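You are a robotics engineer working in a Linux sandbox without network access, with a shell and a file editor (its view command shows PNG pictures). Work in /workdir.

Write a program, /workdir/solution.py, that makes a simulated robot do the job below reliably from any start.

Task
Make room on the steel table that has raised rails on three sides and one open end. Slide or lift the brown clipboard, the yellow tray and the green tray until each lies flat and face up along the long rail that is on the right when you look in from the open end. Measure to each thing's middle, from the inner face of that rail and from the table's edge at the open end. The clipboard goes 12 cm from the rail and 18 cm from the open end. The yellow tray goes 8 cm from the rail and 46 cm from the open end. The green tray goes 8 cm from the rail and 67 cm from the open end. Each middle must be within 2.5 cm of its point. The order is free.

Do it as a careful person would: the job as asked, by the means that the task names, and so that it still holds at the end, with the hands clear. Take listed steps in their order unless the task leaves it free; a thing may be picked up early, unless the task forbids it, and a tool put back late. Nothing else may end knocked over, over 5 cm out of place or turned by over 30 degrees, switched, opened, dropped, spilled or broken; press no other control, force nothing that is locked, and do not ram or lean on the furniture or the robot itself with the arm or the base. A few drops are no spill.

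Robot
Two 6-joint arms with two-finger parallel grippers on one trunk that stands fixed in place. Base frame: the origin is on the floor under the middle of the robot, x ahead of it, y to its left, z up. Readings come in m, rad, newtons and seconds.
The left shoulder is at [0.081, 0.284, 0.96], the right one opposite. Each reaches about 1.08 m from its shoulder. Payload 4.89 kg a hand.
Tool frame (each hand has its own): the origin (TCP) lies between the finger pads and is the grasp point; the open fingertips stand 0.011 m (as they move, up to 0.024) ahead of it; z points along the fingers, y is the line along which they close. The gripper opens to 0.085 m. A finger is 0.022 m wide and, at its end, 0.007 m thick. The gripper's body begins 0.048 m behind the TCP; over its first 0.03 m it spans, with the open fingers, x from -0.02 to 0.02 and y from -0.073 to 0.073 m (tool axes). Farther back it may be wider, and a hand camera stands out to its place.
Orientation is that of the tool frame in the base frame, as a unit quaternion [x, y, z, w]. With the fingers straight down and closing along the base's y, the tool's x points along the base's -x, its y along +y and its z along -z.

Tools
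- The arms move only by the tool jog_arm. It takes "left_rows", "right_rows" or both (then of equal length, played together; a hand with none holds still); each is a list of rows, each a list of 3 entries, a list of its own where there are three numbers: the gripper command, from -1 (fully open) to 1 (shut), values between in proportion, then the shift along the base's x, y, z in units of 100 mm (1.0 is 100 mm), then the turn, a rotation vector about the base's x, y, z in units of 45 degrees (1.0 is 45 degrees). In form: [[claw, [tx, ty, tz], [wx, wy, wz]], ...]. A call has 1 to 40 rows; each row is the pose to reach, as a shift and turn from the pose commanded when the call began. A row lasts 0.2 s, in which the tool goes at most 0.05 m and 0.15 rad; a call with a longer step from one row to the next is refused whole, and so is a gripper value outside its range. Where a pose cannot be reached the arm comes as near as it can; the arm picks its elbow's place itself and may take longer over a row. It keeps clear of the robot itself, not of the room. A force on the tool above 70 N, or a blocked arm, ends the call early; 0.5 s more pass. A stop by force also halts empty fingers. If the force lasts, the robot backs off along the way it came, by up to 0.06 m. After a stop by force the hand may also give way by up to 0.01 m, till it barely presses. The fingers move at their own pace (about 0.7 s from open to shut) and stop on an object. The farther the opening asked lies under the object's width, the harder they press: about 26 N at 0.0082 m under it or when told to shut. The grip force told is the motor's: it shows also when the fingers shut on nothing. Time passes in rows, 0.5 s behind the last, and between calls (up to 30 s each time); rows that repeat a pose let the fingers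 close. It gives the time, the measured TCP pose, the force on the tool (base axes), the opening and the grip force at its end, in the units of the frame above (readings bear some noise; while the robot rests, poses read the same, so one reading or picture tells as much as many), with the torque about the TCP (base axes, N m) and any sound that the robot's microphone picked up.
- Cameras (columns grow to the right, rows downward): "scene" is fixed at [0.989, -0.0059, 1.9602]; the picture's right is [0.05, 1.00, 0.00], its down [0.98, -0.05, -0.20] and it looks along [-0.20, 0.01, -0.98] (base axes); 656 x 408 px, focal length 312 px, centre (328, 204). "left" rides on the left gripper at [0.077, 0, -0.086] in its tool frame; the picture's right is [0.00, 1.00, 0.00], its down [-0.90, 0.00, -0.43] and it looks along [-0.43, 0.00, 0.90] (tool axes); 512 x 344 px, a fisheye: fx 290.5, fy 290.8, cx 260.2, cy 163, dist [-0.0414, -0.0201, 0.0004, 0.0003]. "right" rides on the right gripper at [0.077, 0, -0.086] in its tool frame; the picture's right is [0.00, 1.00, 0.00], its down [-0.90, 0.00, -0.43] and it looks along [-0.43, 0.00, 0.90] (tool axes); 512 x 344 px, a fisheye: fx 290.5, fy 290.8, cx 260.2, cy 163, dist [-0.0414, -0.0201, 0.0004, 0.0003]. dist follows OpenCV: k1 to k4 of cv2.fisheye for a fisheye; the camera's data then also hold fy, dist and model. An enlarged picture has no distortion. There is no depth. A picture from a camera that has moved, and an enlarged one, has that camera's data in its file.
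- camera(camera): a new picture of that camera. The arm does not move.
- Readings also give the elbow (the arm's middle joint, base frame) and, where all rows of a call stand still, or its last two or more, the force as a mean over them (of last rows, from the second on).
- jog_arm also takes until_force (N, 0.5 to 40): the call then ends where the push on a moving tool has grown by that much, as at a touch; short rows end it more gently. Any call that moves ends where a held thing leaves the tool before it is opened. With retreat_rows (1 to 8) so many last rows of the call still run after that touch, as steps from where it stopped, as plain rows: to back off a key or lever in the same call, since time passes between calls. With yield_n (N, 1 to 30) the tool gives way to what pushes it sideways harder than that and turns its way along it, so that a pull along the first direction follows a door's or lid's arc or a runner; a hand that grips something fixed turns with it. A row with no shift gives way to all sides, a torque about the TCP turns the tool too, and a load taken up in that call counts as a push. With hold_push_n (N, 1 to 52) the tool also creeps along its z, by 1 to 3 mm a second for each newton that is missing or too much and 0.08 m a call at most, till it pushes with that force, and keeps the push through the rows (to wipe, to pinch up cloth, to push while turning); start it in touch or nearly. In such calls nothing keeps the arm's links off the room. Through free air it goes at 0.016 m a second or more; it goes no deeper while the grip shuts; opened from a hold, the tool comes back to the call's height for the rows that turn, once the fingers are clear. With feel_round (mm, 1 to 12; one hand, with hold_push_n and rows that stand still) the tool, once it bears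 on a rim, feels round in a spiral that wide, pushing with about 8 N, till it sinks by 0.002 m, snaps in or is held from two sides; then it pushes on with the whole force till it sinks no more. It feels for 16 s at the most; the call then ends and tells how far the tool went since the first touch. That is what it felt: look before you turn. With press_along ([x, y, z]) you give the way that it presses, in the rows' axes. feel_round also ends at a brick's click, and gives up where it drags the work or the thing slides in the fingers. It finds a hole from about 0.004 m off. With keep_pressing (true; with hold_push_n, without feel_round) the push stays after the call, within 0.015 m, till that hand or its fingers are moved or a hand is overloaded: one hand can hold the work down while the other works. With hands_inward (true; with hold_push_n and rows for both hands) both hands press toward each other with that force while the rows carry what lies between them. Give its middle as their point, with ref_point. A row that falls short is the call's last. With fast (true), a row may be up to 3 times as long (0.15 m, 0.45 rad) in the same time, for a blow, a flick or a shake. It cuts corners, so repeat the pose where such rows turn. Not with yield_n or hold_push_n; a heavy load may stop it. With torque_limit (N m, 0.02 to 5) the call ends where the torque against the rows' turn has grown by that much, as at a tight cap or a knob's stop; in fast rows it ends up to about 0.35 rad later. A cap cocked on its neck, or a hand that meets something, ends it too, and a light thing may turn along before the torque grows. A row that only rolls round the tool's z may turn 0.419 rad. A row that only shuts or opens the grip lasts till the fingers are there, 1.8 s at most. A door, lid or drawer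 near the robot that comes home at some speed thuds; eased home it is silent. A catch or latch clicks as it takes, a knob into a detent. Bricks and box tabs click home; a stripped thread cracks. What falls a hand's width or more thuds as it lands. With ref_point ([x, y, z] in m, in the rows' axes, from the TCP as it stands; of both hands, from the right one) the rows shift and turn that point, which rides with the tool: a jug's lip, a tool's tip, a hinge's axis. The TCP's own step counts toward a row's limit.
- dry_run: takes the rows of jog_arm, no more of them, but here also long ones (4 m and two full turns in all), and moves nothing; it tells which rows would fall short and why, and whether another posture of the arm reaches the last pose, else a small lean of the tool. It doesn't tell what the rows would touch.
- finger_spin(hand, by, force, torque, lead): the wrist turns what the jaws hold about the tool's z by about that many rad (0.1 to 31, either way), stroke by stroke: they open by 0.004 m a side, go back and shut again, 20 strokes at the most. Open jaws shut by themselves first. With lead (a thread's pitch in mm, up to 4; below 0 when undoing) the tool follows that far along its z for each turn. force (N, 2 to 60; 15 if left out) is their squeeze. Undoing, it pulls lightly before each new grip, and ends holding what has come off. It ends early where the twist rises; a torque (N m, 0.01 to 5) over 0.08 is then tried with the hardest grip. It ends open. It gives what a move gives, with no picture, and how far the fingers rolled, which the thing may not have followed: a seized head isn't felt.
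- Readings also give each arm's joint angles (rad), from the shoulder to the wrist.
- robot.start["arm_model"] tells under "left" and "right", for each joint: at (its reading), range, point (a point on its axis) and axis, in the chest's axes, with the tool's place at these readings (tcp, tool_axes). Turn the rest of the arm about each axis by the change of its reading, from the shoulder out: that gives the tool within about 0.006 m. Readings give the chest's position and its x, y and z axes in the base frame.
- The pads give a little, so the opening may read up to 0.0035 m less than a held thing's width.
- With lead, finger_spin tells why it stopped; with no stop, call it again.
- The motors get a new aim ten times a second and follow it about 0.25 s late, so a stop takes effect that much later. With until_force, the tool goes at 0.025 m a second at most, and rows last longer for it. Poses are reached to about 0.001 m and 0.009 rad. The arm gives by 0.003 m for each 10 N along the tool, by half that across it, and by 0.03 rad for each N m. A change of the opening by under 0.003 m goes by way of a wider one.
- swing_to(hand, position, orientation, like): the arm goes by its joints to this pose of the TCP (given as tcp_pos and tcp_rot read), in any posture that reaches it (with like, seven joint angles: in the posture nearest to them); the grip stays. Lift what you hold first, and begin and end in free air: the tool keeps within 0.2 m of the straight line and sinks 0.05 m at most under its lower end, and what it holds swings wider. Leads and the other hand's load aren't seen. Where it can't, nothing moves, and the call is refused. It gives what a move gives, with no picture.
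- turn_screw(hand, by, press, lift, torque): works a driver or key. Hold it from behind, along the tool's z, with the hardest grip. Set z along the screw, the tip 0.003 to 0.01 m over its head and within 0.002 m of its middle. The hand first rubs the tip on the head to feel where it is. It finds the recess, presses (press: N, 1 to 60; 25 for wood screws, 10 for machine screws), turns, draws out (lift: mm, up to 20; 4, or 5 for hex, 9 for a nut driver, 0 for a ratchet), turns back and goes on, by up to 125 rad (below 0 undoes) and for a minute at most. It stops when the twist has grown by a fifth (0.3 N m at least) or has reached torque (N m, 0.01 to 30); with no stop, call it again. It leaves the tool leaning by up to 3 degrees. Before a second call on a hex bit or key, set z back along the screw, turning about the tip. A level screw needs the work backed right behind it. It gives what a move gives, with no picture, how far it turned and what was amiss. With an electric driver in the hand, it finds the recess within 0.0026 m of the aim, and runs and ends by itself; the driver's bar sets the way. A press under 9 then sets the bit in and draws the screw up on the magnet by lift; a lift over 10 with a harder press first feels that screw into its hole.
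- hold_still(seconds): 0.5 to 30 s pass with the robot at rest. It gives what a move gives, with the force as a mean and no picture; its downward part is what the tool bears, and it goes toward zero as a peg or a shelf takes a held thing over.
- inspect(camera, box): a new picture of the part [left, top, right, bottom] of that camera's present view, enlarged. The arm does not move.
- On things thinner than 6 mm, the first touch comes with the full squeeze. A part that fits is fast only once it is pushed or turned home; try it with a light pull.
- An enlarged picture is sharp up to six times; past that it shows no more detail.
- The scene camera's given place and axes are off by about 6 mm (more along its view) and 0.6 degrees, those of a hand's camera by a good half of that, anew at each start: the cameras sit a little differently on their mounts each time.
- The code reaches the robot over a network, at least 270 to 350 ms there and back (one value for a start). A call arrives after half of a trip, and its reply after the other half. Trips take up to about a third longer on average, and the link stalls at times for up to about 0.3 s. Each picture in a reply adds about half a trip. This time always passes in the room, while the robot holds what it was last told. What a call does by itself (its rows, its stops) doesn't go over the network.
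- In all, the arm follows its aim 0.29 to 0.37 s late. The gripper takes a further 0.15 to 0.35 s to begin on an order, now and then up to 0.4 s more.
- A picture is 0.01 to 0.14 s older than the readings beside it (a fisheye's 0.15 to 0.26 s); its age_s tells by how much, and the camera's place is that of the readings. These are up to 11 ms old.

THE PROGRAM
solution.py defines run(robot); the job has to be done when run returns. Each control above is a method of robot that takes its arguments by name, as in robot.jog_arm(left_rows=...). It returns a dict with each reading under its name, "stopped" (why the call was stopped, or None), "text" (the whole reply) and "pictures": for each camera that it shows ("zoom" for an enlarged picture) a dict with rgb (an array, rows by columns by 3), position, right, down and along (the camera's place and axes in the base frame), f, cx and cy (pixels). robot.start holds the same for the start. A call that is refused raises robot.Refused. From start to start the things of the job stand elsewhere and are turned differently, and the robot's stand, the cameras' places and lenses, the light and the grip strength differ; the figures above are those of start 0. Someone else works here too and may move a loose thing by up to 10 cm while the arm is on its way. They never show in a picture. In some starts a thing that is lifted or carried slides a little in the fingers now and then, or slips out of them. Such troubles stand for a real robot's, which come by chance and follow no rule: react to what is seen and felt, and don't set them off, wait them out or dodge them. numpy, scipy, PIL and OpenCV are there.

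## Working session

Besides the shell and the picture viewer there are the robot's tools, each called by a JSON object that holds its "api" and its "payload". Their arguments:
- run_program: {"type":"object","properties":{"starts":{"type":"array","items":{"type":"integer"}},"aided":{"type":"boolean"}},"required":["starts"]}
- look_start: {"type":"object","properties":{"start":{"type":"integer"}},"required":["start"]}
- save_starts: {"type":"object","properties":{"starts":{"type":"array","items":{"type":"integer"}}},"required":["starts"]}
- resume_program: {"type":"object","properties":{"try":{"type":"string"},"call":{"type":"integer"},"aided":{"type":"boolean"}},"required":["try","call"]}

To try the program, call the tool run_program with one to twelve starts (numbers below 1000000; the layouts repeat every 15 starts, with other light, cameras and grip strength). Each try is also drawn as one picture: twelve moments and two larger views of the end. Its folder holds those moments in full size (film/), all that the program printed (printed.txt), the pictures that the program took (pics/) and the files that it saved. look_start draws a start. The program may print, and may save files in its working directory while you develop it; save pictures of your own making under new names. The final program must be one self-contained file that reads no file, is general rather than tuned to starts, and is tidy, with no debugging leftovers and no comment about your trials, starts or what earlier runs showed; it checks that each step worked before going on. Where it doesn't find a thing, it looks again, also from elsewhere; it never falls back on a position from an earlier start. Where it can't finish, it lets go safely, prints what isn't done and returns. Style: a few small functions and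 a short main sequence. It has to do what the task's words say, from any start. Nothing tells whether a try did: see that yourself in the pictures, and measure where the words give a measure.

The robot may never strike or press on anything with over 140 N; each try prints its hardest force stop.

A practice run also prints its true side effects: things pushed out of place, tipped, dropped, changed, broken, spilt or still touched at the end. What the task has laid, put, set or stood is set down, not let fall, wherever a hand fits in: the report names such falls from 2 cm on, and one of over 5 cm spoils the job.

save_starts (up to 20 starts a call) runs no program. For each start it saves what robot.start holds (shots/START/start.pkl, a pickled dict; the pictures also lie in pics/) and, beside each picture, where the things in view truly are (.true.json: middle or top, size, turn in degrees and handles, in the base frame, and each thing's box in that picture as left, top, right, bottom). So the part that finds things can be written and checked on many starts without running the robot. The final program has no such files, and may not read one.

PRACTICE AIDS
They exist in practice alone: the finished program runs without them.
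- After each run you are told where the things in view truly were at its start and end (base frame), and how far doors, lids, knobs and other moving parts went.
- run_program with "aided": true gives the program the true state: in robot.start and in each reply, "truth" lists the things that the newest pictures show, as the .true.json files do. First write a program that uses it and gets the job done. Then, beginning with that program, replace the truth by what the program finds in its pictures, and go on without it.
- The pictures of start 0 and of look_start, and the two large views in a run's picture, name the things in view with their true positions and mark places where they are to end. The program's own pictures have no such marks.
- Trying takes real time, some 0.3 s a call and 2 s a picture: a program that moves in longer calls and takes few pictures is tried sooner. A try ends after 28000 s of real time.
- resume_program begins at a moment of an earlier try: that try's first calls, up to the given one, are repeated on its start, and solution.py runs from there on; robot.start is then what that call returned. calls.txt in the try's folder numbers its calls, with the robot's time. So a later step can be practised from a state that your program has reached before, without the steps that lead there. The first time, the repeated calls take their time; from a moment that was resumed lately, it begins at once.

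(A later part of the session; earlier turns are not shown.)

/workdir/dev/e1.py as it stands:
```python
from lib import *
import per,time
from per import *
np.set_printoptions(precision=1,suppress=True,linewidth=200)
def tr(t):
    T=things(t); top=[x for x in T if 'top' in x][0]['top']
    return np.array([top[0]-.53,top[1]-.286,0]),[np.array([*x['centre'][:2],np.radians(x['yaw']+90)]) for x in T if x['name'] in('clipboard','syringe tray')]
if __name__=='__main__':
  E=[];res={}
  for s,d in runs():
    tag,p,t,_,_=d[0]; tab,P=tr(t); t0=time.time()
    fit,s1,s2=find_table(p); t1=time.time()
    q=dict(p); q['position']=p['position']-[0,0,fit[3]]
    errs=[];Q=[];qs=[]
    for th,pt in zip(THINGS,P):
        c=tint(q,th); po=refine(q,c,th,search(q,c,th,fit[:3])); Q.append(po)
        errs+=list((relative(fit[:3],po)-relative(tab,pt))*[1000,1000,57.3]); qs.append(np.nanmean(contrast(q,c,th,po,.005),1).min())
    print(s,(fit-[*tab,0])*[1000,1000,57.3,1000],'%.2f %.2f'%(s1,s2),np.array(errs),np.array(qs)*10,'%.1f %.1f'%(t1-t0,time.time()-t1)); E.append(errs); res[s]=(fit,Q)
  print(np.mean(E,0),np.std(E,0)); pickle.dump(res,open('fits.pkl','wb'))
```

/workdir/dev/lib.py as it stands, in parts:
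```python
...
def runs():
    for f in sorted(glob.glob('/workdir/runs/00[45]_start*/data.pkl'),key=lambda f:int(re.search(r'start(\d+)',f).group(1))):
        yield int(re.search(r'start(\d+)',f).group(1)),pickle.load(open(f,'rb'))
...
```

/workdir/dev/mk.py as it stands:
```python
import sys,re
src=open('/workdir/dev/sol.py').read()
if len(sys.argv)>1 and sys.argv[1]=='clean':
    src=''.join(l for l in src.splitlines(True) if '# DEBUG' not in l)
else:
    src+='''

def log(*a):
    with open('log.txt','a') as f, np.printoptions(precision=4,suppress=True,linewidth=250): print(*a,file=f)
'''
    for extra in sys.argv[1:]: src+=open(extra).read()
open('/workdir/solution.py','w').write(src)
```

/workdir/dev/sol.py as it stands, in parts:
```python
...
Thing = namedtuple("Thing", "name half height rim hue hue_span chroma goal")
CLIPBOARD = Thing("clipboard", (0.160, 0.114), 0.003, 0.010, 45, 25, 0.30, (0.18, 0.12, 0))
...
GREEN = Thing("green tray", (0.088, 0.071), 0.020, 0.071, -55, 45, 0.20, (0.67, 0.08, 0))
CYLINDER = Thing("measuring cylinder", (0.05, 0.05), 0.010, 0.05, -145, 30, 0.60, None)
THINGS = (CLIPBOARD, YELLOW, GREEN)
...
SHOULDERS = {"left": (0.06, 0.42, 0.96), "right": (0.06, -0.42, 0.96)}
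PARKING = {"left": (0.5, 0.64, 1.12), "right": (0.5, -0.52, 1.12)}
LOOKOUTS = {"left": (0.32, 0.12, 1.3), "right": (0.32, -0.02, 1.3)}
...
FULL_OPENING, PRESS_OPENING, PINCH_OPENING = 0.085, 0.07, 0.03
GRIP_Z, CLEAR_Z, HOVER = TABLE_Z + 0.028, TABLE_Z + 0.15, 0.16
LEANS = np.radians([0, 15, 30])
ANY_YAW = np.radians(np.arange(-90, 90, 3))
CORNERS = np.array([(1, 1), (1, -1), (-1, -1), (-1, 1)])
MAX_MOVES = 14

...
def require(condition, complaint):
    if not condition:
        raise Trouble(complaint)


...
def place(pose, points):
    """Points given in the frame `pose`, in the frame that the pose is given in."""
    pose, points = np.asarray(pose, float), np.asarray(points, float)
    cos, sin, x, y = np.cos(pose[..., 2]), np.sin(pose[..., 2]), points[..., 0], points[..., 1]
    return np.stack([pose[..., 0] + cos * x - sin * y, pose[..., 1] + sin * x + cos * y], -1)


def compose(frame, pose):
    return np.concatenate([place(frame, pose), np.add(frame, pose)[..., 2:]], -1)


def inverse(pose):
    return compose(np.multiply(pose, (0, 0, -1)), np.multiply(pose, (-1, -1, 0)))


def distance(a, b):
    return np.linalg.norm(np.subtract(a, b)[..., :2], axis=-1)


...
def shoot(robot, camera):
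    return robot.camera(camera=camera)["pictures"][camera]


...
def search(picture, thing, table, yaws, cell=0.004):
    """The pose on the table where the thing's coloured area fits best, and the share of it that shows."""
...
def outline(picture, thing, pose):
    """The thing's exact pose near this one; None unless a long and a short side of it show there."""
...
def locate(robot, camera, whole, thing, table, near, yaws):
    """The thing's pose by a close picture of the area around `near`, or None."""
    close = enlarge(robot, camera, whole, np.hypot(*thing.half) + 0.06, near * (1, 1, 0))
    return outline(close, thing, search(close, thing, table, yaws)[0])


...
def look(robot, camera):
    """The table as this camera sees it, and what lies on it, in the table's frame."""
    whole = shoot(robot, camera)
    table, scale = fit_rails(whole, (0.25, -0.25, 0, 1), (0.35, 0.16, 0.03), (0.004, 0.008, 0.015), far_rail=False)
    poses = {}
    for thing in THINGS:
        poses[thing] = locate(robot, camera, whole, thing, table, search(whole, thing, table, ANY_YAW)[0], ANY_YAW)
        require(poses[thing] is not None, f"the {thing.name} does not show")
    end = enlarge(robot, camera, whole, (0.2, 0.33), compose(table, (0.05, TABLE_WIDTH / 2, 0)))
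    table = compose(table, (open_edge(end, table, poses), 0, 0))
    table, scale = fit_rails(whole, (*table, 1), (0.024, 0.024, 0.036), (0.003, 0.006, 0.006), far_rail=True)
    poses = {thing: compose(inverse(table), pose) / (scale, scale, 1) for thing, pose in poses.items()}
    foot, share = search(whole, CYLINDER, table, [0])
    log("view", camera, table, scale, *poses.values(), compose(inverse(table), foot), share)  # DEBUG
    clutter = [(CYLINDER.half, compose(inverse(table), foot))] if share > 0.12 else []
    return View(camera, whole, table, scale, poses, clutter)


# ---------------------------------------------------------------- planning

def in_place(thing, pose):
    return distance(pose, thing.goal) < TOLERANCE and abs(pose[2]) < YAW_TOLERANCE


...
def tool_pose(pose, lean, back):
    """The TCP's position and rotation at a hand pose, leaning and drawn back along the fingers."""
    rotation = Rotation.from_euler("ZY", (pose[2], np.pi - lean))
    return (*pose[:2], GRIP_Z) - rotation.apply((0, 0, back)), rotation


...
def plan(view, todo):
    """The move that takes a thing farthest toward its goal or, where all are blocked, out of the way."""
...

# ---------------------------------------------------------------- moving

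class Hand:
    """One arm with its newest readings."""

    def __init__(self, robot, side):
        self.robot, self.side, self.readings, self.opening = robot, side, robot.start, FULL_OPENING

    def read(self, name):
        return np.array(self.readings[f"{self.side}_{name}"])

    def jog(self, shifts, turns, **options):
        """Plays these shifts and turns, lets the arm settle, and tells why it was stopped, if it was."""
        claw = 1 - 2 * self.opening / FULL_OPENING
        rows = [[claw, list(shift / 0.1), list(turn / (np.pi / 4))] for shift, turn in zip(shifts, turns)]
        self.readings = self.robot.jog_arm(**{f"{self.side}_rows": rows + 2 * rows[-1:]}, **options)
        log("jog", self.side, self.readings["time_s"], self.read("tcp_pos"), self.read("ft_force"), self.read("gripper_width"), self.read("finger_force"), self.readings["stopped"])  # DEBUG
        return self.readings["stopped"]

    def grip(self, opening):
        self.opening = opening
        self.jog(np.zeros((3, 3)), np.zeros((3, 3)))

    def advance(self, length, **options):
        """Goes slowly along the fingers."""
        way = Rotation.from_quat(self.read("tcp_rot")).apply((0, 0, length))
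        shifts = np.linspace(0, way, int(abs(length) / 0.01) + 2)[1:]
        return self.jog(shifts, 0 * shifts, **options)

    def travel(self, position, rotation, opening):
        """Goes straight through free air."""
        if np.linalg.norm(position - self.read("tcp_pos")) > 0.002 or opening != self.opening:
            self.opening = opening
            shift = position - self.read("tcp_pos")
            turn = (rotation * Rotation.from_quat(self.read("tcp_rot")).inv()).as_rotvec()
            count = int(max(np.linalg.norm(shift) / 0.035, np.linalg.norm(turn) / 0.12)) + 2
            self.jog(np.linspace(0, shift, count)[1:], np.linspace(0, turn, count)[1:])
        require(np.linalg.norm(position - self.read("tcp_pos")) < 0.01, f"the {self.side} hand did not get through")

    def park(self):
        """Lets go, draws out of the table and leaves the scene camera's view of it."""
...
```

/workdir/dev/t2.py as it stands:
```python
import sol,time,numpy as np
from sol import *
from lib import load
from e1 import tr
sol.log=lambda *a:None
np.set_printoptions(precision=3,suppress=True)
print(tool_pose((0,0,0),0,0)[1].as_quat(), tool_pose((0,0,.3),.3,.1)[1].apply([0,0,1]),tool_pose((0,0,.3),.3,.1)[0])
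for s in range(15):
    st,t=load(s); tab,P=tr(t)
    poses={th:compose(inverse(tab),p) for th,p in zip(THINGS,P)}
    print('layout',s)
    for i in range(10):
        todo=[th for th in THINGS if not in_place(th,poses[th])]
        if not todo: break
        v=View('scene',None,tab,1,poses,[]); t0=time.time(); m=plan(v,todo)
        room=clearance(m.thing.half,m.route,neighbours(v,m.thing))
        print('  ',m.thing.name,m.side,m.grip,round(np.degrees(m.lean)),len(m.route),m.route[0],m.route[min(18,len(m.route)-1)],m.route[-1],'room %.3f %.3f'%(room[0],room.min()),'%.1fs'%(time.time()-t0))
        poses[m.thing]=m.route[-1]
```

```bash
cd /workdir/dev; python3 - <<'E'
s=open('sol.py').read()
s=s.replace('CYLINDER = Thing("measuring cylinder", (0.05, 0.05), 0.010, 0.05, -145, 30, 0.60, None)','CYLINDER = Thing("measuring cylinder", (0.03, 0.03), 0.010, 0.030, -152, 24, 0.28, None)')
s=s.replace('clutter = [(CYLINDER.half, compose(inverse(table), foot))] if share > 0.12 else []','clutter = [((0.05, 0.05), compose(inverse(table), foot))] if share > 0.1 else []')
s=s.replace('''    cost = distance(start, bends) + distance(bends, goal) + 20 * np.maximum(0.025 - room, 0).max(1, initial=0) \\
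        + 10 * np.maximum(0.025 - room, 0).mean(1)
''','''    cost = distance(start, bends) + distance(bends, goal) + 20 * np.maximum(0.025 - room, 0).mean(1)
''')
s=s.replace('MAX_MOVES = 14','FAST, SLOW = 0.045, 0.012\nMAX_MOVES = 12')
i=s.index('# ---------------------------------------------------------------- moving')
s=s[:i]+'''# ---------------------------------------------------------------- moving

class Hand:
    """One arm with its newest readings."""

    def __init__(self, robot, side):
        self.robot, self.side, self.readings, self.opening = robot, side, robot.start, FULL_OPENING

    def read(self, name):
        return np.array(self.readings[f"{self.side}_{name}"])

    def jog(self, shifts, turns, **options):
        """Plays these shifts and turns, lets the arm settle, and tells why it was stopped, if it was."""
        claw = 1 - 2 * self.opening / FULL_OPENING
        rows = [[claw, list(shift / 0.1), list(turn / (np.pi / 4))] for shift, turn in zip(shifts, turns)]
        self.readings = self.robot.jog_arm(**{f"{self.side}_rows": rows + 2 * rows[-1:]}, **options)
        log("jog", self.side, self.readings["time_s"], self.read("tcp_pos"), self.read("ft_force"), self.read("gripper_width"), self.read("finger_force"), self.readings["stopped"])  # DEBUG
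        return self.readings["stopped"]

    def grip(self, opening):
        self.opening = opening
        self.jog(np.zeros((3, 3)), np.zeros((3, 3)))

    def move(self, position, rotation, pace, **options):
        """Goes straight toward this TCP pose, easing in and out, by at most `pace` a row."""
        shift = position - self.read("tcp_pos")
        turn = (rotation * Rotation.from_quat(self.read("tcp_rot")).inv()).as_rotvec()
        count = int(np.pi / 2 * max(np.linalg.norm(shift) / pace, np.linalg.norm(turn) / 0.14)) + 1
        shares = (1 - np.cos(np.linspace(0, np.pi, count + 1)[1:, None])) / 2
        return self.jog(shares * shift, shares * turn, **options)

    def travel(self, position, rotation, opening):
        """Goes to this TCP pose through free air."""
        self.opening = opening
        self.move(position, rotation, FAST)
        require(np.linalg.norm(position - self.read("tcp_pos")) < 0.01, f"the {self.side} hand did not get through")

    def draw_back(self, length):
        rotation = Rotation.from_quat(self.read("tcp_rot"))
        self.move(self.read("tcp_pos") - rotation.apply((0, 0, length)), rotation, SLOW)

    def park(self):
        """Lets go, rises above the rails and leaves the scene camera's view of the table."""
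        if self.opening < PINCH_OPENING:
            self.grip(PINCH_OPENING)
        for _ in range(4):
            if self.read("tcp_pos")[2] < CLEAR_Z:
                self.draw_back(GRIP_Z + HOVER - self.read("tcp_pos")[2])
        require(self.read("tcp_pos")[2] >= CLEAR_Z, f"the {self.side} hand does not come free")
        self.travel(PARKING[self.side], DOWN, FULL_OPENING)


def survey(robot, hands):
    """Looks with the scene camera and, where that fails, with each hand's camera from above the table."""
    for camera in ("scene", "scene", "left", "right", None):
        for hand in hands.values():
            hand.park()
        require(camera, "no camera shows the table with all three things")
        try:
            if camera in hands:
                hands[camera].travel(LOOKOUTS[camera], DOWN, FULL_OPENING)
            return look(robot, camera)
        except (Trouble, robot.Refused) as trouble:
            print(f"Looking with the {camera} camera: {trouble}.")


def approach(robot, hand, view, move):
    """Brings the hand over its grip; gives the thing's pose as the hand's camera sees it."""
    thing, expected = move.thing, as_seen(view, move.route[0])
    opening = PRESS_OPENING if thing is CLIPBOARD else PINCH_OPENING
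    hand.travel(*tool_pose(compose(expected, move.grip), move.lean, HOVER), opening)
    picture = shoot(robot, hand.side)
    pose = outline(picture, thing, search(picture, thing, view.table, [move.route[0, 2]])[0])
    require(pose is not None and distance(pose, expected) < 0.05, f"the {thing.name} is not where it was")
    hand.travel(*tool_pose(compose(pose, move.grip), move.lean, HOVER), opening)
    return pose


def take_hold(hand, move, pose):
    """Sets the fingertips down on the thing and, if it is a tray, pinches its wall."""
    touched = hand.move(*tool_pose(compose(pose, move.grip), move.lean, -0.025), SLOW, until_force=4)
    require(touched and hand.read("tcp_pos")[2] < GRIP_Z + 0.005, f"the fingers missed the {move.thing.name}")
    if move.thing is not CLIPBOARD:
        hand.draw_back(0.0025)
        hand.grip(0)
        require(0.001 < hand.read("gripper_width") < 0.006, f"the {move.thing.name}'s wall is not in the fingers")


def drift(robot, view, move):
    """How the thing has shifted since the survey, as far as the scene camera can tell past the arm."""
    before, now = as_seen(view, move.route[0]), None
    if view.camera == "scene":
        now = locate(robot, "scene", view.picture, move.thing, view.table, before, [move.route[0, 2]])
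    log("drift", None if now is None else now - before)  # DEBUG
    return np.zeros(3) if now is None else compose(inverse(before), now)


def slide(robot, hand, view, move):
    """Slides the thing along its route: the clipboard under the fingertips, a tray by its wall."""
    log("move", move.thing.name, move.side, move.grip, move.lean, len(move.route), move.route[0], move.route[min(18, len(move.route) - 1)], move.route[-1])  # DEBUG
    pose = approach(robot, hand, view, move)
    take_hold(hand, move, pose)
    held = compose(pose, drift(robot, view, move))
    require(distance(held, pose) < 0.02, f"the {move.thing.name} has been moved")
    table, tcp = compose(pose, inverse(move.route[0])), hand.read("tcp_pos") * (1, 1, 0)
    steps = compose(compose(table, move.route), compose(inverse(held), tcp)) - tcp
    options = dict(hold_push_n=8, press_along=[0, 0, -1]) if move.thing is CLIPBOARD else dict(until_force=10)
    stopped = hand.jog(steps * (1, 1, 0), steps * (0, 0, 1), **options)
    require(not stopped, f"the {move.thing.name}'s slide ended early")


def run(robot):
    hands = {side: Hand(robot, side) for side in SHOULDERS}
    todo = THINGS
    for moves_left in range(MAX_MOVES, -1, -1):
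        try:
            view = survey(robot, hands)
            todo = [thing for thing in THINGS if not in_place(thing, view.poses[thing])]
            if not todo or not moves_left:
                break
            move = plan(view, todo)
            slide(robot, hands[move.side], view, move)
        except (Trouble, robot.Refused) as trouble:
            print(f"Looking again: {trouble}.")
    print("Not in place: " + ", ".join(thing.name for thing in todo) + "." if todo else "All three lie in place.")
'''
s=s.replace('''# ---------------------------------------------------------------- planning
''','''def as_seen(view, pose):
    """A pose on the table in the base frame, as the view's camera has it."""
    return compose(view.table, pose * (view.scale, view.scale, 1))


# ---------------------------------------------------------------- planning
''')
s=s.replace('LEANS = np.radians([0, 15, 30])','DOWN, LEANS = Rotation.from_quat([0, 1, 0, 0]), np.radians([0, 15, 30])')
open('sol.py','w').write(s)
E
python3 t2.py | cut -c1-150 | awk '{print}' | grep -v layout | awk '{print $0}' | sed 's/  */ /g' | head -60; python3 mk.py
cat > chk.py <<'E'
"""Summarise runs: python3 chk.py PREFIX"""
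import sys,glob,re,numpy as np
for d in sorted(glob.glob(f'/workdir/runs/{sys.argv[1]}_*'),key=lambda d:int(re.search(r'start(\d+)',d).group(1))):
    try: L=open(d+'/log.txt').read().splitlines()
    except FileNotFoundError: print(d,'no log'); continue
    print('==',d.split('/')[-1])
    for l in L:
        if any(l.startswith(k) for k in sys.argv[2:]): print('  ',re.sub(r'\s+',' ',l)[:200])
E
```

```text
[0. 1. 0. 0.] [ 0.282 0.087 -0.955] [-0.028 -0.009 0.904]
 clipboard left [0. 0. 0.] 0 38 [0.21 0.377 0. ] [0.18 0.275 0. ] [0.18 0.123 0. ] room 0.013 0.013 2.7s
 yellow tray left [-0.055 0.069 0. ] 0 38 [0.471 0.209 0. ] [0.48 0.2 0. ] [0.46 0.083 0. ] room 0.043 0.032 1.4s
 green tray left [-0.055 0.069 0. ] 30 38 [0.766 0.338 0. ] [0.755 0.3 0. ] [0.67 0.083 0. ] room 0.130 0.034 0.7s
 clipboard left [0. 0. 0.] 0 38 [0.297 0.41 0. ] [0.23 0.375 0. ] [0.18 0.123 0. ] room 0.071 0.022 2.5s
 yellow tray left [-0.055 0.069 0. ] 0 38 [0.496 0.154 0. ] [0.48 0.15 0. ] [0.46 0.083 0. ] room 0.053 0.032 1.7s
 green tray left [-0.055 0.069 0. ] 15 38 [0.725 0.32 0. ] [0.705 0.25 0. ] [0.67 0.083 0. ] room 0.095 0.034 1.0s
 clipboard left [0. 0. 0.] 0 38 [0.132 0.349 0. ] [0.156 0.236 0. ] [0.18 0.123 0. ] room 0.090 0.042 3.1s
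 yellow tray left [-0.055 0.069 0. ] 0 38 [0.47 0.27 0. ] [0.455 0.2 0. ] [0.46 0.083 0. ] room 0.042 0.027 2.1s
 green tray left [-0.055 -0.069 0. ] 30 31 [0.66 0.487 0. ] [0.665 0.285 0. ] [0.668 0.162 0. ] room 0.232 0.030 1.0s
 green tray left [-0.055 0.069 0. ] 15 38 [0.668 0.162 0. ] [0.68 0.15 0. ] [0.67 0.083 0. ] room 0.032 0.032 0.9s
 clipboard left [0. 0. 0.] 0 38 [0.202 0.375 0. ] [0.205 0.35 0. ] [0.18 0.123 0. ] room 0.082 0.079 2.8s
 yellow tray left [-0.055 0.069 0. ] 0 38 [0.532 0.21 0. ] [0.53 0.2 0. ] [0.46 0.083 0. ] room 0.084 0.032 1.7s
 green tray left [-0.055 0.069 0. ] 30 38 [0.792 0.273 0. ] [0.78 0.25 0. ] [0.67 0.083 0. ] room 0.156 0.034 0.9s
 clipboard left [0. 0. 0.] 0 38 [0.141 0.279 0. ] [0.161 0.201 0. ] [0.18 0.123 0. ] room 0.100 0.061 3.2s
 yellow tray left [-0.055 0.069 0. ] 0 38 [0.489 0.243 0. ] [0.48 0.2 0. ] [0.46 0.083 0. ] room 0.025 0.025 2.0s
 green tray left [-0.055 0.069 0. ] 15 38 [0.577 0.41 0. ] [0.655 0.3 0. ] [0.67 0.083 0. ] room 0.149 0.023 1.0s
 clipboard left [0. 0. 0.] 0 38 [0.17 0.455 0. ] [0.18 0.25 0. ] [0.18 0.123 0. ] room 0.048 0.026 3.2s
 yellow tray left [-0.055 0.069 0. ] 0 38 [0.454 0.222 0. ] [0.455 0.2 0. ] [0.46 0.083 0. ] room 0.026 0.026 1.9s
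 green tray left [-0.055 0.069 0. ] 15 38 [0.601 0.414 0. ] [0.655 0.3 0. ] [0.67 0.083 0. ] room 0.173 0.023 1.0s
 clipboard left [0. 0. 0.] 0 38 [0.18 0.456 0. ] [0.18 0.25 0. ] [0.18 0.123 0. ] room 0.064 0.064 2.9s
 yellow tray left [-0.055 0.069 0. ] 0 38 [0.492 0.229 0. ] [0.48 0.2 0. ] [0.46 0.083 0. ] room 0.064 0.032 1.9s
 green tray left [-0.055 0.069 0. ] 30 38 [0.755 0.403 0. ] [0.755 0.4 0. ] [0.67 0.083 0. ] room 0.178 0.034 0.9s
 clipboard left [0. 0. 0.] 0 38 [0.218 0.298 0. ] [0.18 0.225 0. ] [0.18 0.123 0. ] room 0.014 0.014 3.0s
 yellow tray left [-0.055 0.069 0. ] 0 38 [0.48 0.168 0. ] [0.48 0.15 0. ] [0.46 0.083 0. ] room 0.052 0.032 1.9s
 green tray left [-0.055 0.069 0. ] 15 38 [0.757 0.291 0. ] [0.755 0.275 0. ] [0.67 0.083 0. ] room 0.121 0.034 0.8s
 clipboard left [0. 0. 0.] 0 38 [0.141 0.34 0. ] [0.161 0.231 0. ] [0.18 0.123 0. ] room 0.081 0.042 2.8s
 yellow tray left [-0.055 0.069 0. ] 0 38 [0.47 0.159 0. ] [0.48 0.15 0. ] [0.46 0.083 0. ] room 0.042 0.032 1.8s
 green tray left [-0.055 0.069 0. ] 15 38 [0.698 0.412 0. ] [0.68 0.325 0. ] [0.67 0.083 0. ] room 0.187 0.034 0.9s
 clipboard left [0. 0. 0.] 0 38 [0.194 0.343 0. ] [0.18 0.275 0. ] [0.18 0.123 0. ] room 0.023 0.023 3.2s
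 yellow tray left [-0.055 0.069 0. ] 0 38 [0.465 0.212 0. ] [0.455 0.175 0. ] [0.46 0.083 0. ] room 0.037 0.027 2.1s
 green tray left [-0.055 0.069 0. ] 15 38 [0.8 0.256 0. ] [0.78 0.225 0. ] [0.67 0.083 0. ] room 0.164 0.034 1.0s
 clipboard left [0. 0. 0.] 0 38 [0.163 0.379 0. ] [0.18 0.3 0. ] [0.18 0.123 0. ] room 0.070 0.053 3.0s
 yellow tray left [-0.055 0.069 0. ] 0 38 [0.481 0.186 0. ] [0.48 0.175 0. ] [0.46 0.083 0. ] room 0.051 0.032 2.1s
 green tray left [-0.055 0.069 0. ] 15 38 [0.683 0.379 0. ] [0.68 0.325 0. ] [0.67 0.083 0. ] room 0.154 0.034 0.8s
 clipboard left [0. 0. 0.] 0 38 [0.339 0.425 0. ] [0.23 0.4 0. ] [0.18 0.123 0. ] room 0.046 0.019 2.7s
 yellow tray left [-0.055 0.069 0. ] 0 38 [0.494 0.194 0. ] [0.48 0.175 0. ] [0.46 0.083 0. ] room 0.061 0.032 1.8s
 green tray left [-0.055 0.069 0. ] 15 38 [0.731 0.258 0. ] [0.73 0.25 0. ] [0.67 0.083 0. ] room 0.095 0.034 0.7s
 clipboard left [0. 0. 0.] 0 38 [0.135 0.237 0. ] [0.158 0.18 0. ] [0.18 0.123 0. ] room 0.101 0.056 2.4s
 yellow tray left [-0.055 0.069 0. ] 0 38 [0.484 0.163 0. ] [0.48 0.15 0. ] [0.46 0.083 0. ] room 0.026 0.026 1.9s
 green tray left [-0.055 0.069 0. ] 15 38 [0.624 0.331 0. ] [0.655 0.275 0. ] [0.67 0.083 0. ] room 0.106 0.021 1.2s
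 clipboard left [0. 0. 0.] 0 38 [0.267 0.123 0. ] [0.23 0.175 0. ] [0.18 0.123 0. ] room 0.018 0.018 2.2s
 yellow tray left [-0.055 0.069 0. ] 0 38 [0.533 0.175 0. ] [0.48 0.125 0. ] [0.46 0.083 0. ] room 0.013 0.013 1.5s
 green tray left [-0.055 0.069 0. ] 30 38 [0.722 0.294 0. ] [0.705 0.25 0. ] [0.67 0.083 0. ] room 0.086 0.034 1.0s
 clipboard left [0. 0. 0.] 0 38 [0.165 0.243 0. ] [0.18 0.225 0. ] [0.18 0.123 0. ] room 0.091 0.076 2.5s
 yellow tray left [-0.055 0.069 0. ] 0 38 [0.504 0.194 0. ] [0.505 0.175 0. ] [0.46 0.083 0. ] room 0.076 0.032 1.3s
 green tray left [-0.055 -0.069 0. ] 15 32 [0.613 0.451 0. ] [0.655 0.325 0. ] [0.665 0.164 0. ] room 0.185 0.024 0.9s
 green tray left [-0.055 0.069 0. ] 15 38 [0.665 0.164 0. ] [0.68 0.15 0. ] [0.67 0.083 0. ] room 0.029 0.029 1.1s
```

{"api": "run_program", "payload": {"starts": [1,3,4,5,6,7,8,9,10,11,12,13]}}

```text
start 1: the program ran to its end; ended at 185 s after 56 calls; force stops 0; side effects: none; picture: runs/011_start1/film.png
truly, at the start (base frame, m): clipboard middle [0.597, 0.279, 0.789], turned -90.0 degrees; collecting table top [0.83, 0.155, 0.78], turned -90.0 degrees; syringe tray middle [0.796, 0.023, 0.79], turned -90.0 degrees; syringe tray middle [1.025, 0.189, 0.79], turned -90.0 degrees
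truly, at the end (base frame, m): clipboard middle [0.478, -0.007, 0.789], turned -89.0 degrees; collecting table top [0.83, 0.155, 0.78], turned -90.0 degrees; syringe tray middle [0.761, -0.049, 0.79], turned -90.0 degrees; syringe tray middle [0.967, -0.05, 0.79], turned -90.0 degrees
All three lie in place.

start 3: the program ran to its end; ended at 301 s after 117 calls; force stops 0; side effects: none; picture: runs/011_start3/film.png
truly, at the start (base frame, m): clipboard middle [0.452, 0.144, 0.789], turned -90.0 degrees; collecting table top [0.78, 0.055, 0.78], turned -90.0 degrees; syringe tray middle [0.782, -0.021, 0.79], turned -90.0 degrees; syringe tray middle [1.042, 0.042, 0.79], turned -90.0 degrees
truly, at the end (base frame, m): clipboard middle [0.427, -0.101, 0.789], turned -90.0 degrees; collecting table top [0.78, 0.055, 0.78], turned -90.0 degrees; syringe tray middle [0.711, -0.145, 0.79], turned -91.0 degrees; syringe tray middle [1.124, 0.077, 0.79], turned -90.0 degrees
Looking again: the green tray's wall is not in the fingers.
Looking again: no thing has a free way within reach.
Looking again: no thing has a free way within reach.
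Looking again: no thing has a free way within reach.
Looking again: no thing has a free way within reach.
Looking again: no thing has a free way within reach.
Looking again: no thing has a free way within reach.
Looking again: no thing has a free way within reach.
Looking again: no thing has a free way within reach.
Looking again: no thing has a free way within reach.
Not in place: green tray.

start 4: the program ran to its end; ended at 191 s after 56 calls; force stops 0; side effects: none; picture: runs/011_start4/film.png
truly, at the start (base frame, m): clipboard middle [0.341, 0.048, 0.789], turned -90.0 degrees; collecting table top [0.73, 0.055, 0.78], turned -90.0 degrees; syringe tray middle [0.689, 0.012, 0.79], turned -90.0 degrees; syringe tray middle [0.777, 0.179, 0.79], turned -90.0 degrees
truly, at the end (base frame, m): clipboard middle [0.379, -0.106, 0.789], turned -89.0 degrees; collecting table top [0.73, 0.055, 0.78], turned -90.0 degrees; syringe tray middle [0.658, -0.147, 0.79], turned -90.0 degrees; syringe tray middle [0.866, -0.148, 0.79], turned -90.0 degrees
All three lie in place.

start 5: the program ran to its end; ended at 245 s after 71 calls; force stops 0; side effects: none; picture: runs/011_start5/film.png
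truly, at the start (base frame, m): clipboard middle [0.47, 0.324, 0.789], turned -90.0 degrees; collecting table top [0.83, 0.155, 0.78], turned -90.0 degrees; syringe tray middle [0.754, 0.091, 0.79], turned -90.0 degrees; syringe tray middle [0.901, 0.283, 0.79], turned -90.0 degrees
truly, at the end (base frame, m): clipboard middle [0.479, -0.009, 0.789], turned -90.0 degrees; collecting table top [0.83, 0.155, 0.78], turned -90.0 degrees; syringe tray middle [0.757, -0.049, 0.79], turned -91.0 degrees; syringe tray middle [0.964, -0.05, 0.79], turned -90.0 degrees
All three lie in place.

start 6: the program ran to its end; ended at 198 s after 56 calls; force stops 0; side effects: none; picture: runs/011_start6/film.png
truly, at the start (base frame, m): clipboard middle [0.43, 0.225, 0.789], turned -90.0 degrees; collecting table top [0.78, 0.055, 0.78], turned -90.0 degrees; syringe tray middle [0.742, -0.002, 0.79], turned -90.0 degrees; syringe tray middle [1.005, 0.172, 0.79], turned -90.0 degrees
truly, at the end (base frame, m): clipboard middle [0.429, -0.107, 0.789], turned -90.0 degrees; collecting table top [0.78, 0.055, 0.78], turned -90.0 degrees; syringe tray middle [0.709, -0.148, 0.79], turned -90.0 degrees; syringe tray middle [0.917, -0.149, 0.79], turned -90.0 degrees
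All three lie in place.

start 7: the program ran to its end; ended at 280 s after 86 calls; force stops 0; side effects: none; picture: runs/011_start7/film.png
truly, at the start (base frame, m): clipboard middle [0.418, 0.167, 0.789], turned -90.0 degrees; collecting table top [0.73, 0.155, 0.78], turned -90.0 degrees; syringe tray middle [0.68, 0.037, 0.79], turned -90.0 degrees; syringe tray middle [0.957, 0.16, 0.79], turned -90.0 degrees
truly, at the end (base frame, m): clipboard middle [0.386, -0.006, 0.789], turned -90.0 degrees; collecting table top [0.73, 0.155, 0.78], turned -90.0 degrees; syringe tray middle [0.66, -0.035, 0.79], turned -90.0 degrees; syringe tray middle [0.865, -0.039, 0.79], turned -90.0 degrees
Looking again: the clipboard has been moved.
All three lie in place.

start 8: the program ran to its end; ended at 237 s after 71 calls; force stops 0; side effects: none; picture: runs/011_start8/film.png
truly, at the start (base frame, m): clipboard middle [0.391, 0.159, 0.789], turned -90.0 degrees; collecting table top [0.78, 0.105, 0.78], turned -90.0 degrees; syringe tray middle [0.72, -0.022, 0.79], turned -90.0 degrees; syringe tray middle [0.948, 0.231, 0.79], turned -90.0 degrees
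truly, at the end (base frame, m): clipboard middle [0.428, -0.059, 0.789], turned -90.0 degrees; collecting table top [0.78, 0.105, 0.78], turned -90.0 degrees; syringe tray middle [0.71, -0.093, 0.79], turned -90.0 degrees; syringe tray middle [0.916, -0.098, 0.79], turned -91.0 degrees
Looking again: the yellow tray's wall is not in the fingers.
All three lie in place.

start 9: the program ran to its end; ended at 189 s after 56 calls; force stops 0; side effects: none; picture: runs/011_start9/film.png
truly, at the start (base frame, m): clipboard middle [0.394, 0.162, 0.789], turned -90.0 degrees; collecting table top [0.73, 0.105, 0.78], turned -90.0 degrees; syringe tray middle [0.665, 0.031, 0.79], turned -90.0 degrees; syringe tray middle [1.0, 0.075, 0.79], turned -90.0 degrees
truly, at the end (base frame, m): clipboard middle [0.38, -0.056, 0.789], turned -90.0 degrees; collecting table top [0.73, 0.105, 0.78], turned -90.0 degrees; syringe tray middle [0.659, -0.096, 0.79], turned -90.0 degrees; syringe tray middle [0.868, -0.094, 0.79], turned -90.0 degrees
All three lie in place.

start 10: the program ran to its end; ended at 192 s after 56 calls; force stops 0; side effects: none; picture: runs/011_start10/film.png
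truly, at the start (base frame, m): clipboard middle [0.363, 0.198, 0.789], turned -90.0 degrees; collecting table top [0.73, 0.105, 0.78], turned -90.0 degrees; syringe tray middle [0.681, 0.005, 0.79], turned -90.0 degrees; syringe tray middle [0.883, 0.198, 0.79], turned -90.0 degrees
truly, at the end (base frame, m): clipboard middle [0.384, -0.057, 0.789], turned -90.0 degrees; collecting table top [0.73, 0.105, 0.78], turned -90.0 degrees; syringe tray middle [0.661, -0.098, 0.79], turned -90.0 degrees; syringe tray middle [0.869, -0.098, 0.79], turned -90.0 degrees
All three lie in place.

start 11: the program ran to its end; ended at 182 s after 56 calls; force stops 0; side effects: none; picture: runs/011_start11/film.png
truly, at the start (base frame, m): clipboard middle [0.589, 0.244, 0.789], turned -90.0 degrees; collecting table top [0.78, 0.105, 0.78], turned -90.0 degrees; syringe tray middle [0.744, 0.013, 0.79], turned -90.0 degrees; syringe tray middle [0.981, 0.077, 0.79], turned -90.0 degrees
truly, at the end (base frame, m): clipboard middle [0.431, -0.055, 0.789], turned -90.0 degrees; collecting table top [0.78, 0.105, 0.78], turned -90.0 degrees; syringe tray middle [0.709, -0.103, 0.79], turned -90.0 degrees; syringe tray middle [0.92, -0.099, 0.79], turned -90.0 degrees
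All three lie in place.

start 12: the program ran to its end; ended at 179 s after 56 calls; force stops 0; side effects: none; picture: runs/011_start12/film.png
truly, at the start (base frame, m): clipboard middle [0.385, 0.056, 0.789], turned -90.0 degrees; collecting table top [0.78, 0.105, 0.78], turned -90.0 degrees; syringe tray middle [0.734, -0.018, 0.79], turned -90.0 degrees; syringe tray middle [0.874, 0.15, 0.79], turned -90.0 degrees
truly, at the end (base frame, m): clipboard middle [0.429, -0.057, 0.789], turned -90.0 degrees; collecting table top [0.78, 0.105, 0.78], turned -90.0 degrees; syringe tray middle [0.71, -0.098, 0.79], turned -90.0 degrees; syringe tray middle [0.916, -0.1, 0.79], turned -90.0 degrees
All three lie in place.

start 13: the program ran to its end; ended at 286 s after 87 calls; force stops 0; side effects: none; picture: runs/011_start13/film.png
truly, at the start (base frame, m): clipboard middle [0.567, -0.058, 0.789], turned -90.0 degrees; collecting table top [0.83, 0.105, 0.78], turned -90.0 degrees; syringe tray middle [0.833, -0.006, 0.79], turned -90.0 degrees; syringe tray middle [1.022, 0.113, 0.79], turned -90.0 degrees
truly, at the end (base frame, m): clipboard middle [0.482, -0.055, 0.789], turned -91.0 degrees; collecting table top [0.83, 0.105, 0.78], turned -90.0 degrees; syringe tray middle [0.759, -0.102, 0.79], turned -90.0 degrees; syringe tray middle [0.969, -0.099, 0.79], turned -90.0 degrees
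Looking again: the clipboard is not where it was.
Looking again: the clipboard has been moved.
Looking again: the clipboard is not where it was.
All three lie in place.
```

```bash
cd /workdir; f(){ sed 's/  */ /g; s/stopped in row/STOP/; s/the commanded pose.*//' | cut -c1-190; }; echo == 3; grep -n -A9 'move green' runs/011_start3/log.txt | f | head -14; grep view runs/011_start3/log.txt | sed -n 4p | f; echo == 5;  grep -E '^(move|view|drift)|fisheye' runs/011_start5/log.txt | f; echo == 7; grep -E '^(move|view|drift)|fisheye' runs/011_start7/log.txt | f; echo == 13; grep -E '^(move|view|drift)|fisheye' runs/011_start13/log.txt | f
```

```text
== 3
50:move green tray left [-0.055 0.069 0. ] 0.5235987755982988 38 [0.7928 0.2691 0.0041] [0.78 0.25 0. ] [0.67 0.083 0. ]
51-jog left 128.6 [0.8899 0.102 0.946 ] [ 0.5 -0.1 1. ] 0.0304 0.1 None
52-outline green tray fisheye [1.0428 0.0388 0.0002 0.9846] [0.5419 0.8361 0.8766 0.7896]
53-jog left 130.9 [0.9079 0.108 0.9467] [-0.1 0.6 0. ] 0.0304 0.0 None
54-jog left 139.1 [0.9893 0.107 0.8059] [-0.5 1. 0.9] 0.0304 0.2 STOP 21 (left hand): the force on the tool changed by as much as was asked; 
55-jog left 140.6 [0.9872 0.1067 0.8077] [-0.2 0.7 0.2] 0.0304 0.1 None
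56-jog left 142.9 [0.9872 0.1067 0.8077] [-0.9 -0.8 0. ] 0.0 24.9 None
57-jog left 145.3 [0.9872 0.1067 0.8077] [-0.4 -0.3 0. ] 0.0299 0.1 None
58-jog left 150.9 [0.9079 0.1074 0.946 ] [ 0.2 -0.5 -0.7] 0.0299 0.1 None
59-jog left 157.2 [0.5 0.6387 1.1198] [ 0.1 0.1 -0.3] 0.085 0.0 None
view scene [ 0.231 -0.2258 -0.0102] 0.9935665860932718 [0.1816 0.1224 0.0073] [ 0.4682 0.08 -0.0081] [0.8767 0.3035 0.0069] [0.992 0.44 0. ] 0.6057469248771667
== 5
view scene [ 0.315 -0.1307 0.0027] 0.9816200224875029 [ 0.1673 0.4601 -0.0005] [ 0.4533 0.2253 -0.0014] [ 0.6012 0.4185 -0.0019] [0.98 0.432 0. ] 0.5000064373016357
move clipboard left [0. 0. 0.] 0.0 38 [ 0.1673 0.4601 -0.0005] [0.18 0.225 0. ] [0.18 0.123 0. ]
outline clipboard fisheye [0.4695 0.3245 0.0021 0.9863] [0.4657 0. 0.7801 0.7897]
drift [-0.0059 0.0042 0.0009]
view scene [ 0.308 -0.1282 -0.0016] 0.9866982109229975 [0.1921 0.1312 0.0116] [0.457 0.2235 0.0039] [0.6033 0.4162 0.0028] [0.984 0.436 0. ] 0.4984627366065979
move clipboard left [0. 0. 0.] 0.0 38 [0.1921 0.1312 0.0116] [0.18 0.15 0. ] [0.18 0.123 0. ]
outline clipboard fisheye [0.4895 0.0001 0.0045 0.9857] [0.5367 0. 0.752 0.771 ]
drift [ 0.0001 -0. 0.0001]
view scene [ 0.308 -0.128 -0.0016] 0.98670605348659 [0.181 0.1219 0.0068] [0.4569 0.2232 0.0035] [0.6033 0.4161 0.0028] [0.984 0.436 0. ] 0.499630331993103
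move yellow tray left [-0.055 0.069 0. ] 0.0 38 [0.4569 0.2232 0.0035] [0.455 0.2 0. ] [0.46 0.083 0. ]
outline yellow tray fisheye [0.7521 0.0923 0.0033 0.9875] [0.5228 0.9655 0.9933 0.9343]
drift [0.0003 0.0014 0.0081]
view scene [ 0.308 -0.1275 -0.002 ] 0.9866045992233148 [0.181 0.1214 0.0071] [ 0.4607 0.0828 -0.0059] [0.6032 0.4158 0.0032] [0.984 0.436 0. ] 0.5021059513092041
move green tray left [-0.055 0.069 0. ] 0.5235987755982988 38 [0.6032 0.4158 0.0032] [0.655 0.3 0.0032] [0.67 0.083 0. ]
outline green tray fisheye [0.8999 0.2848 0.0013 0.9819] [0.6473 0.8323 0.9246 0.8928]
drift [0.0014 0.0024 0.0027]
view scene [ 0.308 -0.1267 -0.0025] 0.9863496879295558 [0.181 0.1206 0.0065] [ 0.4608 0.0823 -0.0056] [0.668 0.0823 0.0033] [0.984 0.436 0. ] 0.5014469623565674
== 7
view scene [ 0.207 -0.1086 -0.0059] 0.9832015757975692 [0.213 0.289 0.0018] [0.4802 0.1566 0.0011] [0.7631 0.2824 0.0009] [0.992 0.416 0. ] 0.2286270409822464
move clipboard left [0. 0. 0.] 0.0 38 [0.213 0.289 0.0018] [0.18 0.225 0. ] [0.18 0.123 0. ]
outline clipboard fisheye [0.4166 0.1656 0.007 0.9813] [0.4634 0. 0.7859 0.8344]
drift [-0.0044 0.071 -0.0204]
view scene [ 0.205 -0.1196 -0.008 ] 0.9960909569149153 [ 0.2064 0.3679 -0.0143] [0.4756 0.1666 0.0028] [0.7546 0.2914 0.0035] [0.992 0.428 0. ] 0.23439538478851318
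move clipboard left [0. 0. 0.] 0.0 38 [ 0.2064 0.3679 -0.0143] [0.18 0.275 0. ] [0.18 0.123 0. ]
outline clipboard fisheye [ 0.4119 0.2363 -0.0131 0.9811] [0.5329 0. 0.7873 0.8479]
drift [ 0.0002 -0.0001 -0.0003]
view scene [ 0.207 -0.1243 -0.0019] 0.9962234415572387 [0.1791 0.1267 0.0024] [ 0.4745 0.1685 -0.0032] [ 0.7542 0.2915 -0.0029] [0.996 0.424 0. ] 0.2271803617477417
move yellow tray left [-0.055 0.069 0. ] 0.0 38 [ 0.4745 0.1685 -0.0032] [0.48 0.15 0. ] [0.46 0.083 0. ]
outline yellow tray fisheye [0.6784 0.0373 0.0083 0.9716] [0.5255 0.963 0.9579 0.9146]
drift [ 0.0004 -0.0013 0.0103]
view scene [ 0.207 -0.1085 -0.0061] 0.9831864578970142 [0.181 0.113 0.0064] [0.4663 0.0695 0.0019] [0.763 0.2824 0.0014] [0.992 0.416 0. ] 0.22962933778762817
move yellow tray left [-0.055 0.069 0. ] 0.0 38 [0.4663 0.0695 0.0019] [0.455 0.125 0. ] [0.46 0.083 0. ]
outline yellow tray fisheye [ 0.6649 -0.0481 0.0074 0.9728] [0.4867 0.9487 0.9323 0.8102]
drift [0.0005 0.0011 0.0062]
view scene [ 0.207 -0.1081 -0.0063] 0.9830127793905631 [0.181 0.1128 0.0068] [0.4594 0.0831 0.0037] [0.7631 0.2823 0.0013] [0.992 0.412 0. ] 0.22783827781677246
move green tray left [-0.055 0.069 0. ] 0.2617993877991494 38 [0.7631 0.2823 0.0013] [0.755 0.275 0. ] [0.67 0.083 0. ]
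outline green tray fisheye [0.9564 0.1607 0.0051 0.9734] [0.4443 0.9461 0.9232 0.8652]
drift [ 0.0006 -0.0005 0.0028]
view scene [ 0.207 -0.1092 -0.0041] 0.9835943564555193 [0.1812 0.1134 0.0056] [0.4592 0.0831 0.0018] [0.6691 0.0781 0.0012] [0.992 0.412 0. ] 0.2303483784198761
== 13
view scene [ 0.292 -0.2101 0.005 ] 1.0045247627407807 [0.265 0.1248 0.0007] [0.533 0.1781 0.0005] [0.7228 0.2976 0.0025] [1.06 0.484 0. ] 0.40625351667404175
move clipboard left [0. 0. 0.] 0.0 38 [0.265 0.1248 0.0007] [0.23 0.175 0. ] [0.18 0.123 0. ]
outline clipboard fisheye [ 0.5722 -0.0586 0.0035 0.9878] [0.2981 0. 0.8703 0.6066]
view scene [ 0.291 -0.21 0.0048] 1.0051227104440816 [0.2657 0.1247 0.0003] [ 0.5336 0.1779 -0.0001] [0.7233 0.2974 0.0029] [1.06 0.484 0. ] 0.4080926775932312
move clipboard left [0. 0. 0.] 0.0 38 [0.2657 0.1247 0.0003] [0.23 0.175 0. ] [0.18 0.123 0. ]
outline clipboard fisheye [ 0.5727 -0.0588 0.0034 0.9878] [0.3008 0. 0.8551 0.6001]
drift [-0.0125 0.0805 -0.0164]
view scene [ 0.295 -0.2112 0.0122] 1.0042666129163573 [ 0.2508 0.2045 -0.0241] [ 0.5314 0.1754 -0.0067] [ 0.7221 0.2936 -0.0053] [1.06 0.476 0. ] 0.40776556730270386
move clipboard left [0. 0. 0.] 0.0 38 [ 0.2508 0.2045 -0.0241] [0.23 0.2 0. ] [0.18 0.123 0. ]
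outline clipboard fisheye [ 0.5591 0.0216 -0.0121 0.989 ] [0.2802 0. 0.8924 0.94 ]
view scene [ 0.292 -0.2113 0.0104] 1.0060510791894048 [ 0.2529 0.2047 -0.0212] [ 0.5332 0.1761 -0.0046] [ 0.7233 0.2945 -0.0032] [1.06 0.48 0. ] 0.41115665435791016
move clipboard left [0. 0. 0.] 0.0 38 [ 0.2529 0.2047 -0.0212] [0.255 0.2 0. ] [0.18 0.123 0. ]
outline clipboard fisheye [ 0.5597 0.0215 -0.0127 0.9888] [0.3289 0. 0.8761 0.9374]
drift [ 0.0001 -0.0001 -0.0006]
view scene [ 0.291 -0.2102 0.0051] 1.0052865488899487 [ 0.1801 0.1278 -0.013 ] [ 0.5336 0.178 -0.0001] [0.7232 0.2974 0.0024] [1.06 0.484 0. ] 0.40764155983924866
move yellow tray left [-0.055 0.069 0. ] 0.0 38 [ 0.5336 0.178 -0.0001] [0.48 0.125 0. ] [0.46 0.083 0. ]
outline yellow tray fisheye [ 0.8387 -0.006 0.0062 0.9895] [0.414 0.939 0.9423 0.9241]
drift [-0. 0.0007 0.007 ]
view scene [ 0.293 -0.2104 0.01 ] 1.005003795602024 [ 0.1788 0.1271 -0.0179] [ 0.4579 0.0809 -0.0115] [ 0.7229 0.2942 -0.0031] [1.06 0.476 0. ] 0.4050266742706299
move green tray left [-0.055 0.069 0. ] 0.5235987755982988 38 [ 0.7229 0.2942 -0.0031] [0.705 0.25 0. ] [0.67 0.083 0. ]
outline green tray fisheye [ 1.0309 0.1125 -0.001 1.0029] [0.6531 0.8857 0.912 0.8388]
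drift [ 0.0004 -0.0011 0.0043]
view scene [ 0.293 -0.2098 0.0053] 1.0037795303862085 [ 0.1784 0.1275 -0.0126] [ 0.458 0.0824 -0.0088] [0.6692 0.085 0.0046] [1.056 0.484 0. ] 0.4117228090763092
```

View /workdir/runs/011_start3/film.png

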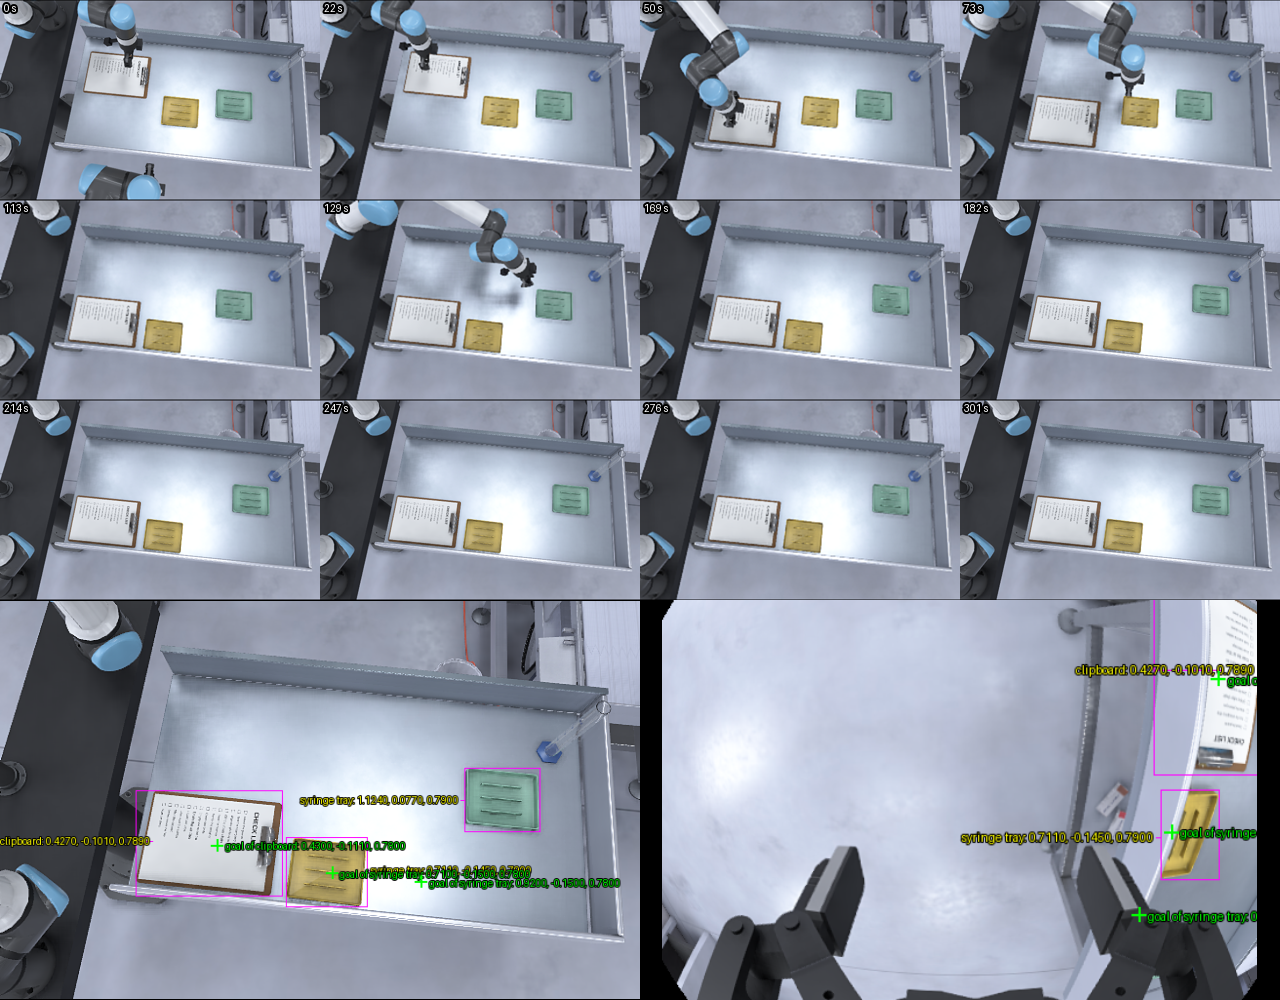

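```bash
cd /workdir; ls runs/011_start7/pics | head -12; ls runs/011_start13/pics | head -10; grep -E '^(rails|outline)' runs/011_start7/log.txt | head -14 | sed 's/  */ /g'; python3 - <<'E'
import cv2,glob,numpy as np
a=sorted(glob.glob('runs/011_start7/pics/*scene.png')); b=sorted(glob.glob('runs/011_start13/pics/*left.png'))
print(a[:3],b[:3])
A=cv2.imread(a[1]); B=cv2.imread(b[1])
A=cv2.resize(A[60:408,150:500],None,fx=2.5,fy=2.5,interpolation=cv2.INTER_CUBIC)
out=np.zeros((A.shape[0],A.shape[1]+512,3),np.uint8); out[:,:A.shape[1]]=A; out[:344,A.shape[1]:]=B
cv2.imwrite('pics/z.png',out)
E
```

```text
000_left.json
000_left.png
000_right.json
000_right.png
000_scene.json
000_scene.png
004_scene.json
004_scene.png
005_zoom.json
005_zoom.png
006_zoom.json
006_zoom.png
000_left.json
000_left.png
000_right.json
000_right.png
000_scene.json
000_scene.png
004_scene.json
004_scene.png
005_zoom.json
005_zoom.png
rails [ 0.25 -0.1264 -0.0021 1.0105] 0.7764281324149572
outline clipboard None [ 0.4181 0.1742 -0.0041 1.0017] [0.9837 0.7678 0.9793 0.9806]
outline yellow tray None [ 0.68 0.0426 -0.0048 0.9955] [0.9817 0.9628 0.9707 0.9759]
outline green tray None [ 0.9589 0.1646 -0.005 0.9997] [0.9983 0.9902 0.9946 0.9887]
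rails [ 0.207 -0.1086 -0.0059 0.9832] 0.7030974213949864
outline clipboard fisheye [0.4166 0.1656 0.007 0.9813] [0.4634 0. 0.7859 0.8344]
outline clipboard None [ 0.4137 0.2453 -0.0245 1.001 ] [0.9808 0.4258 0.9833 0.4386]
rails [ 0.25 -0.1225 -0.0081 1.0036] 0.7764137786087256
outline clipboard None [ 0.4136 0.2452 -0.0223 1.0021] [0.9851 0.7868 0.9802 0.9801]
outline yellow tray None [ 0.68 0.0426 -0.0052 0.9954] [0.9828 0.9645 0.9695 0.9732]
outline green tray None [ 0.959 0.1646 -0.0045 0.9996] [0.9978 0.991 0.961 0.9554]
rails [ 0.205 -0.1196 -0.008 0.9961] 0.7136614113311138
outline clipboard fisheye [ 0.4119 0.2363 -0.0131 0.9811] [0.5329 0. 0.7873 0.8479]
outline clipboard None [ 0.4137 0.2451 -0.0227 1.0016] [0.9839 0.3655 0.982 0.9806]
['runs/011_start7/pics/000_scene.png', 'runs/011_start7/pics/004_scene.png', 'runs/011_start7/pics/022_scene.png'] ['runs/011_start13/pics/000_left.png', 'runs/011_start13/pics/012_left.png', 'runs/011_start13/pics/024_left.png']
```

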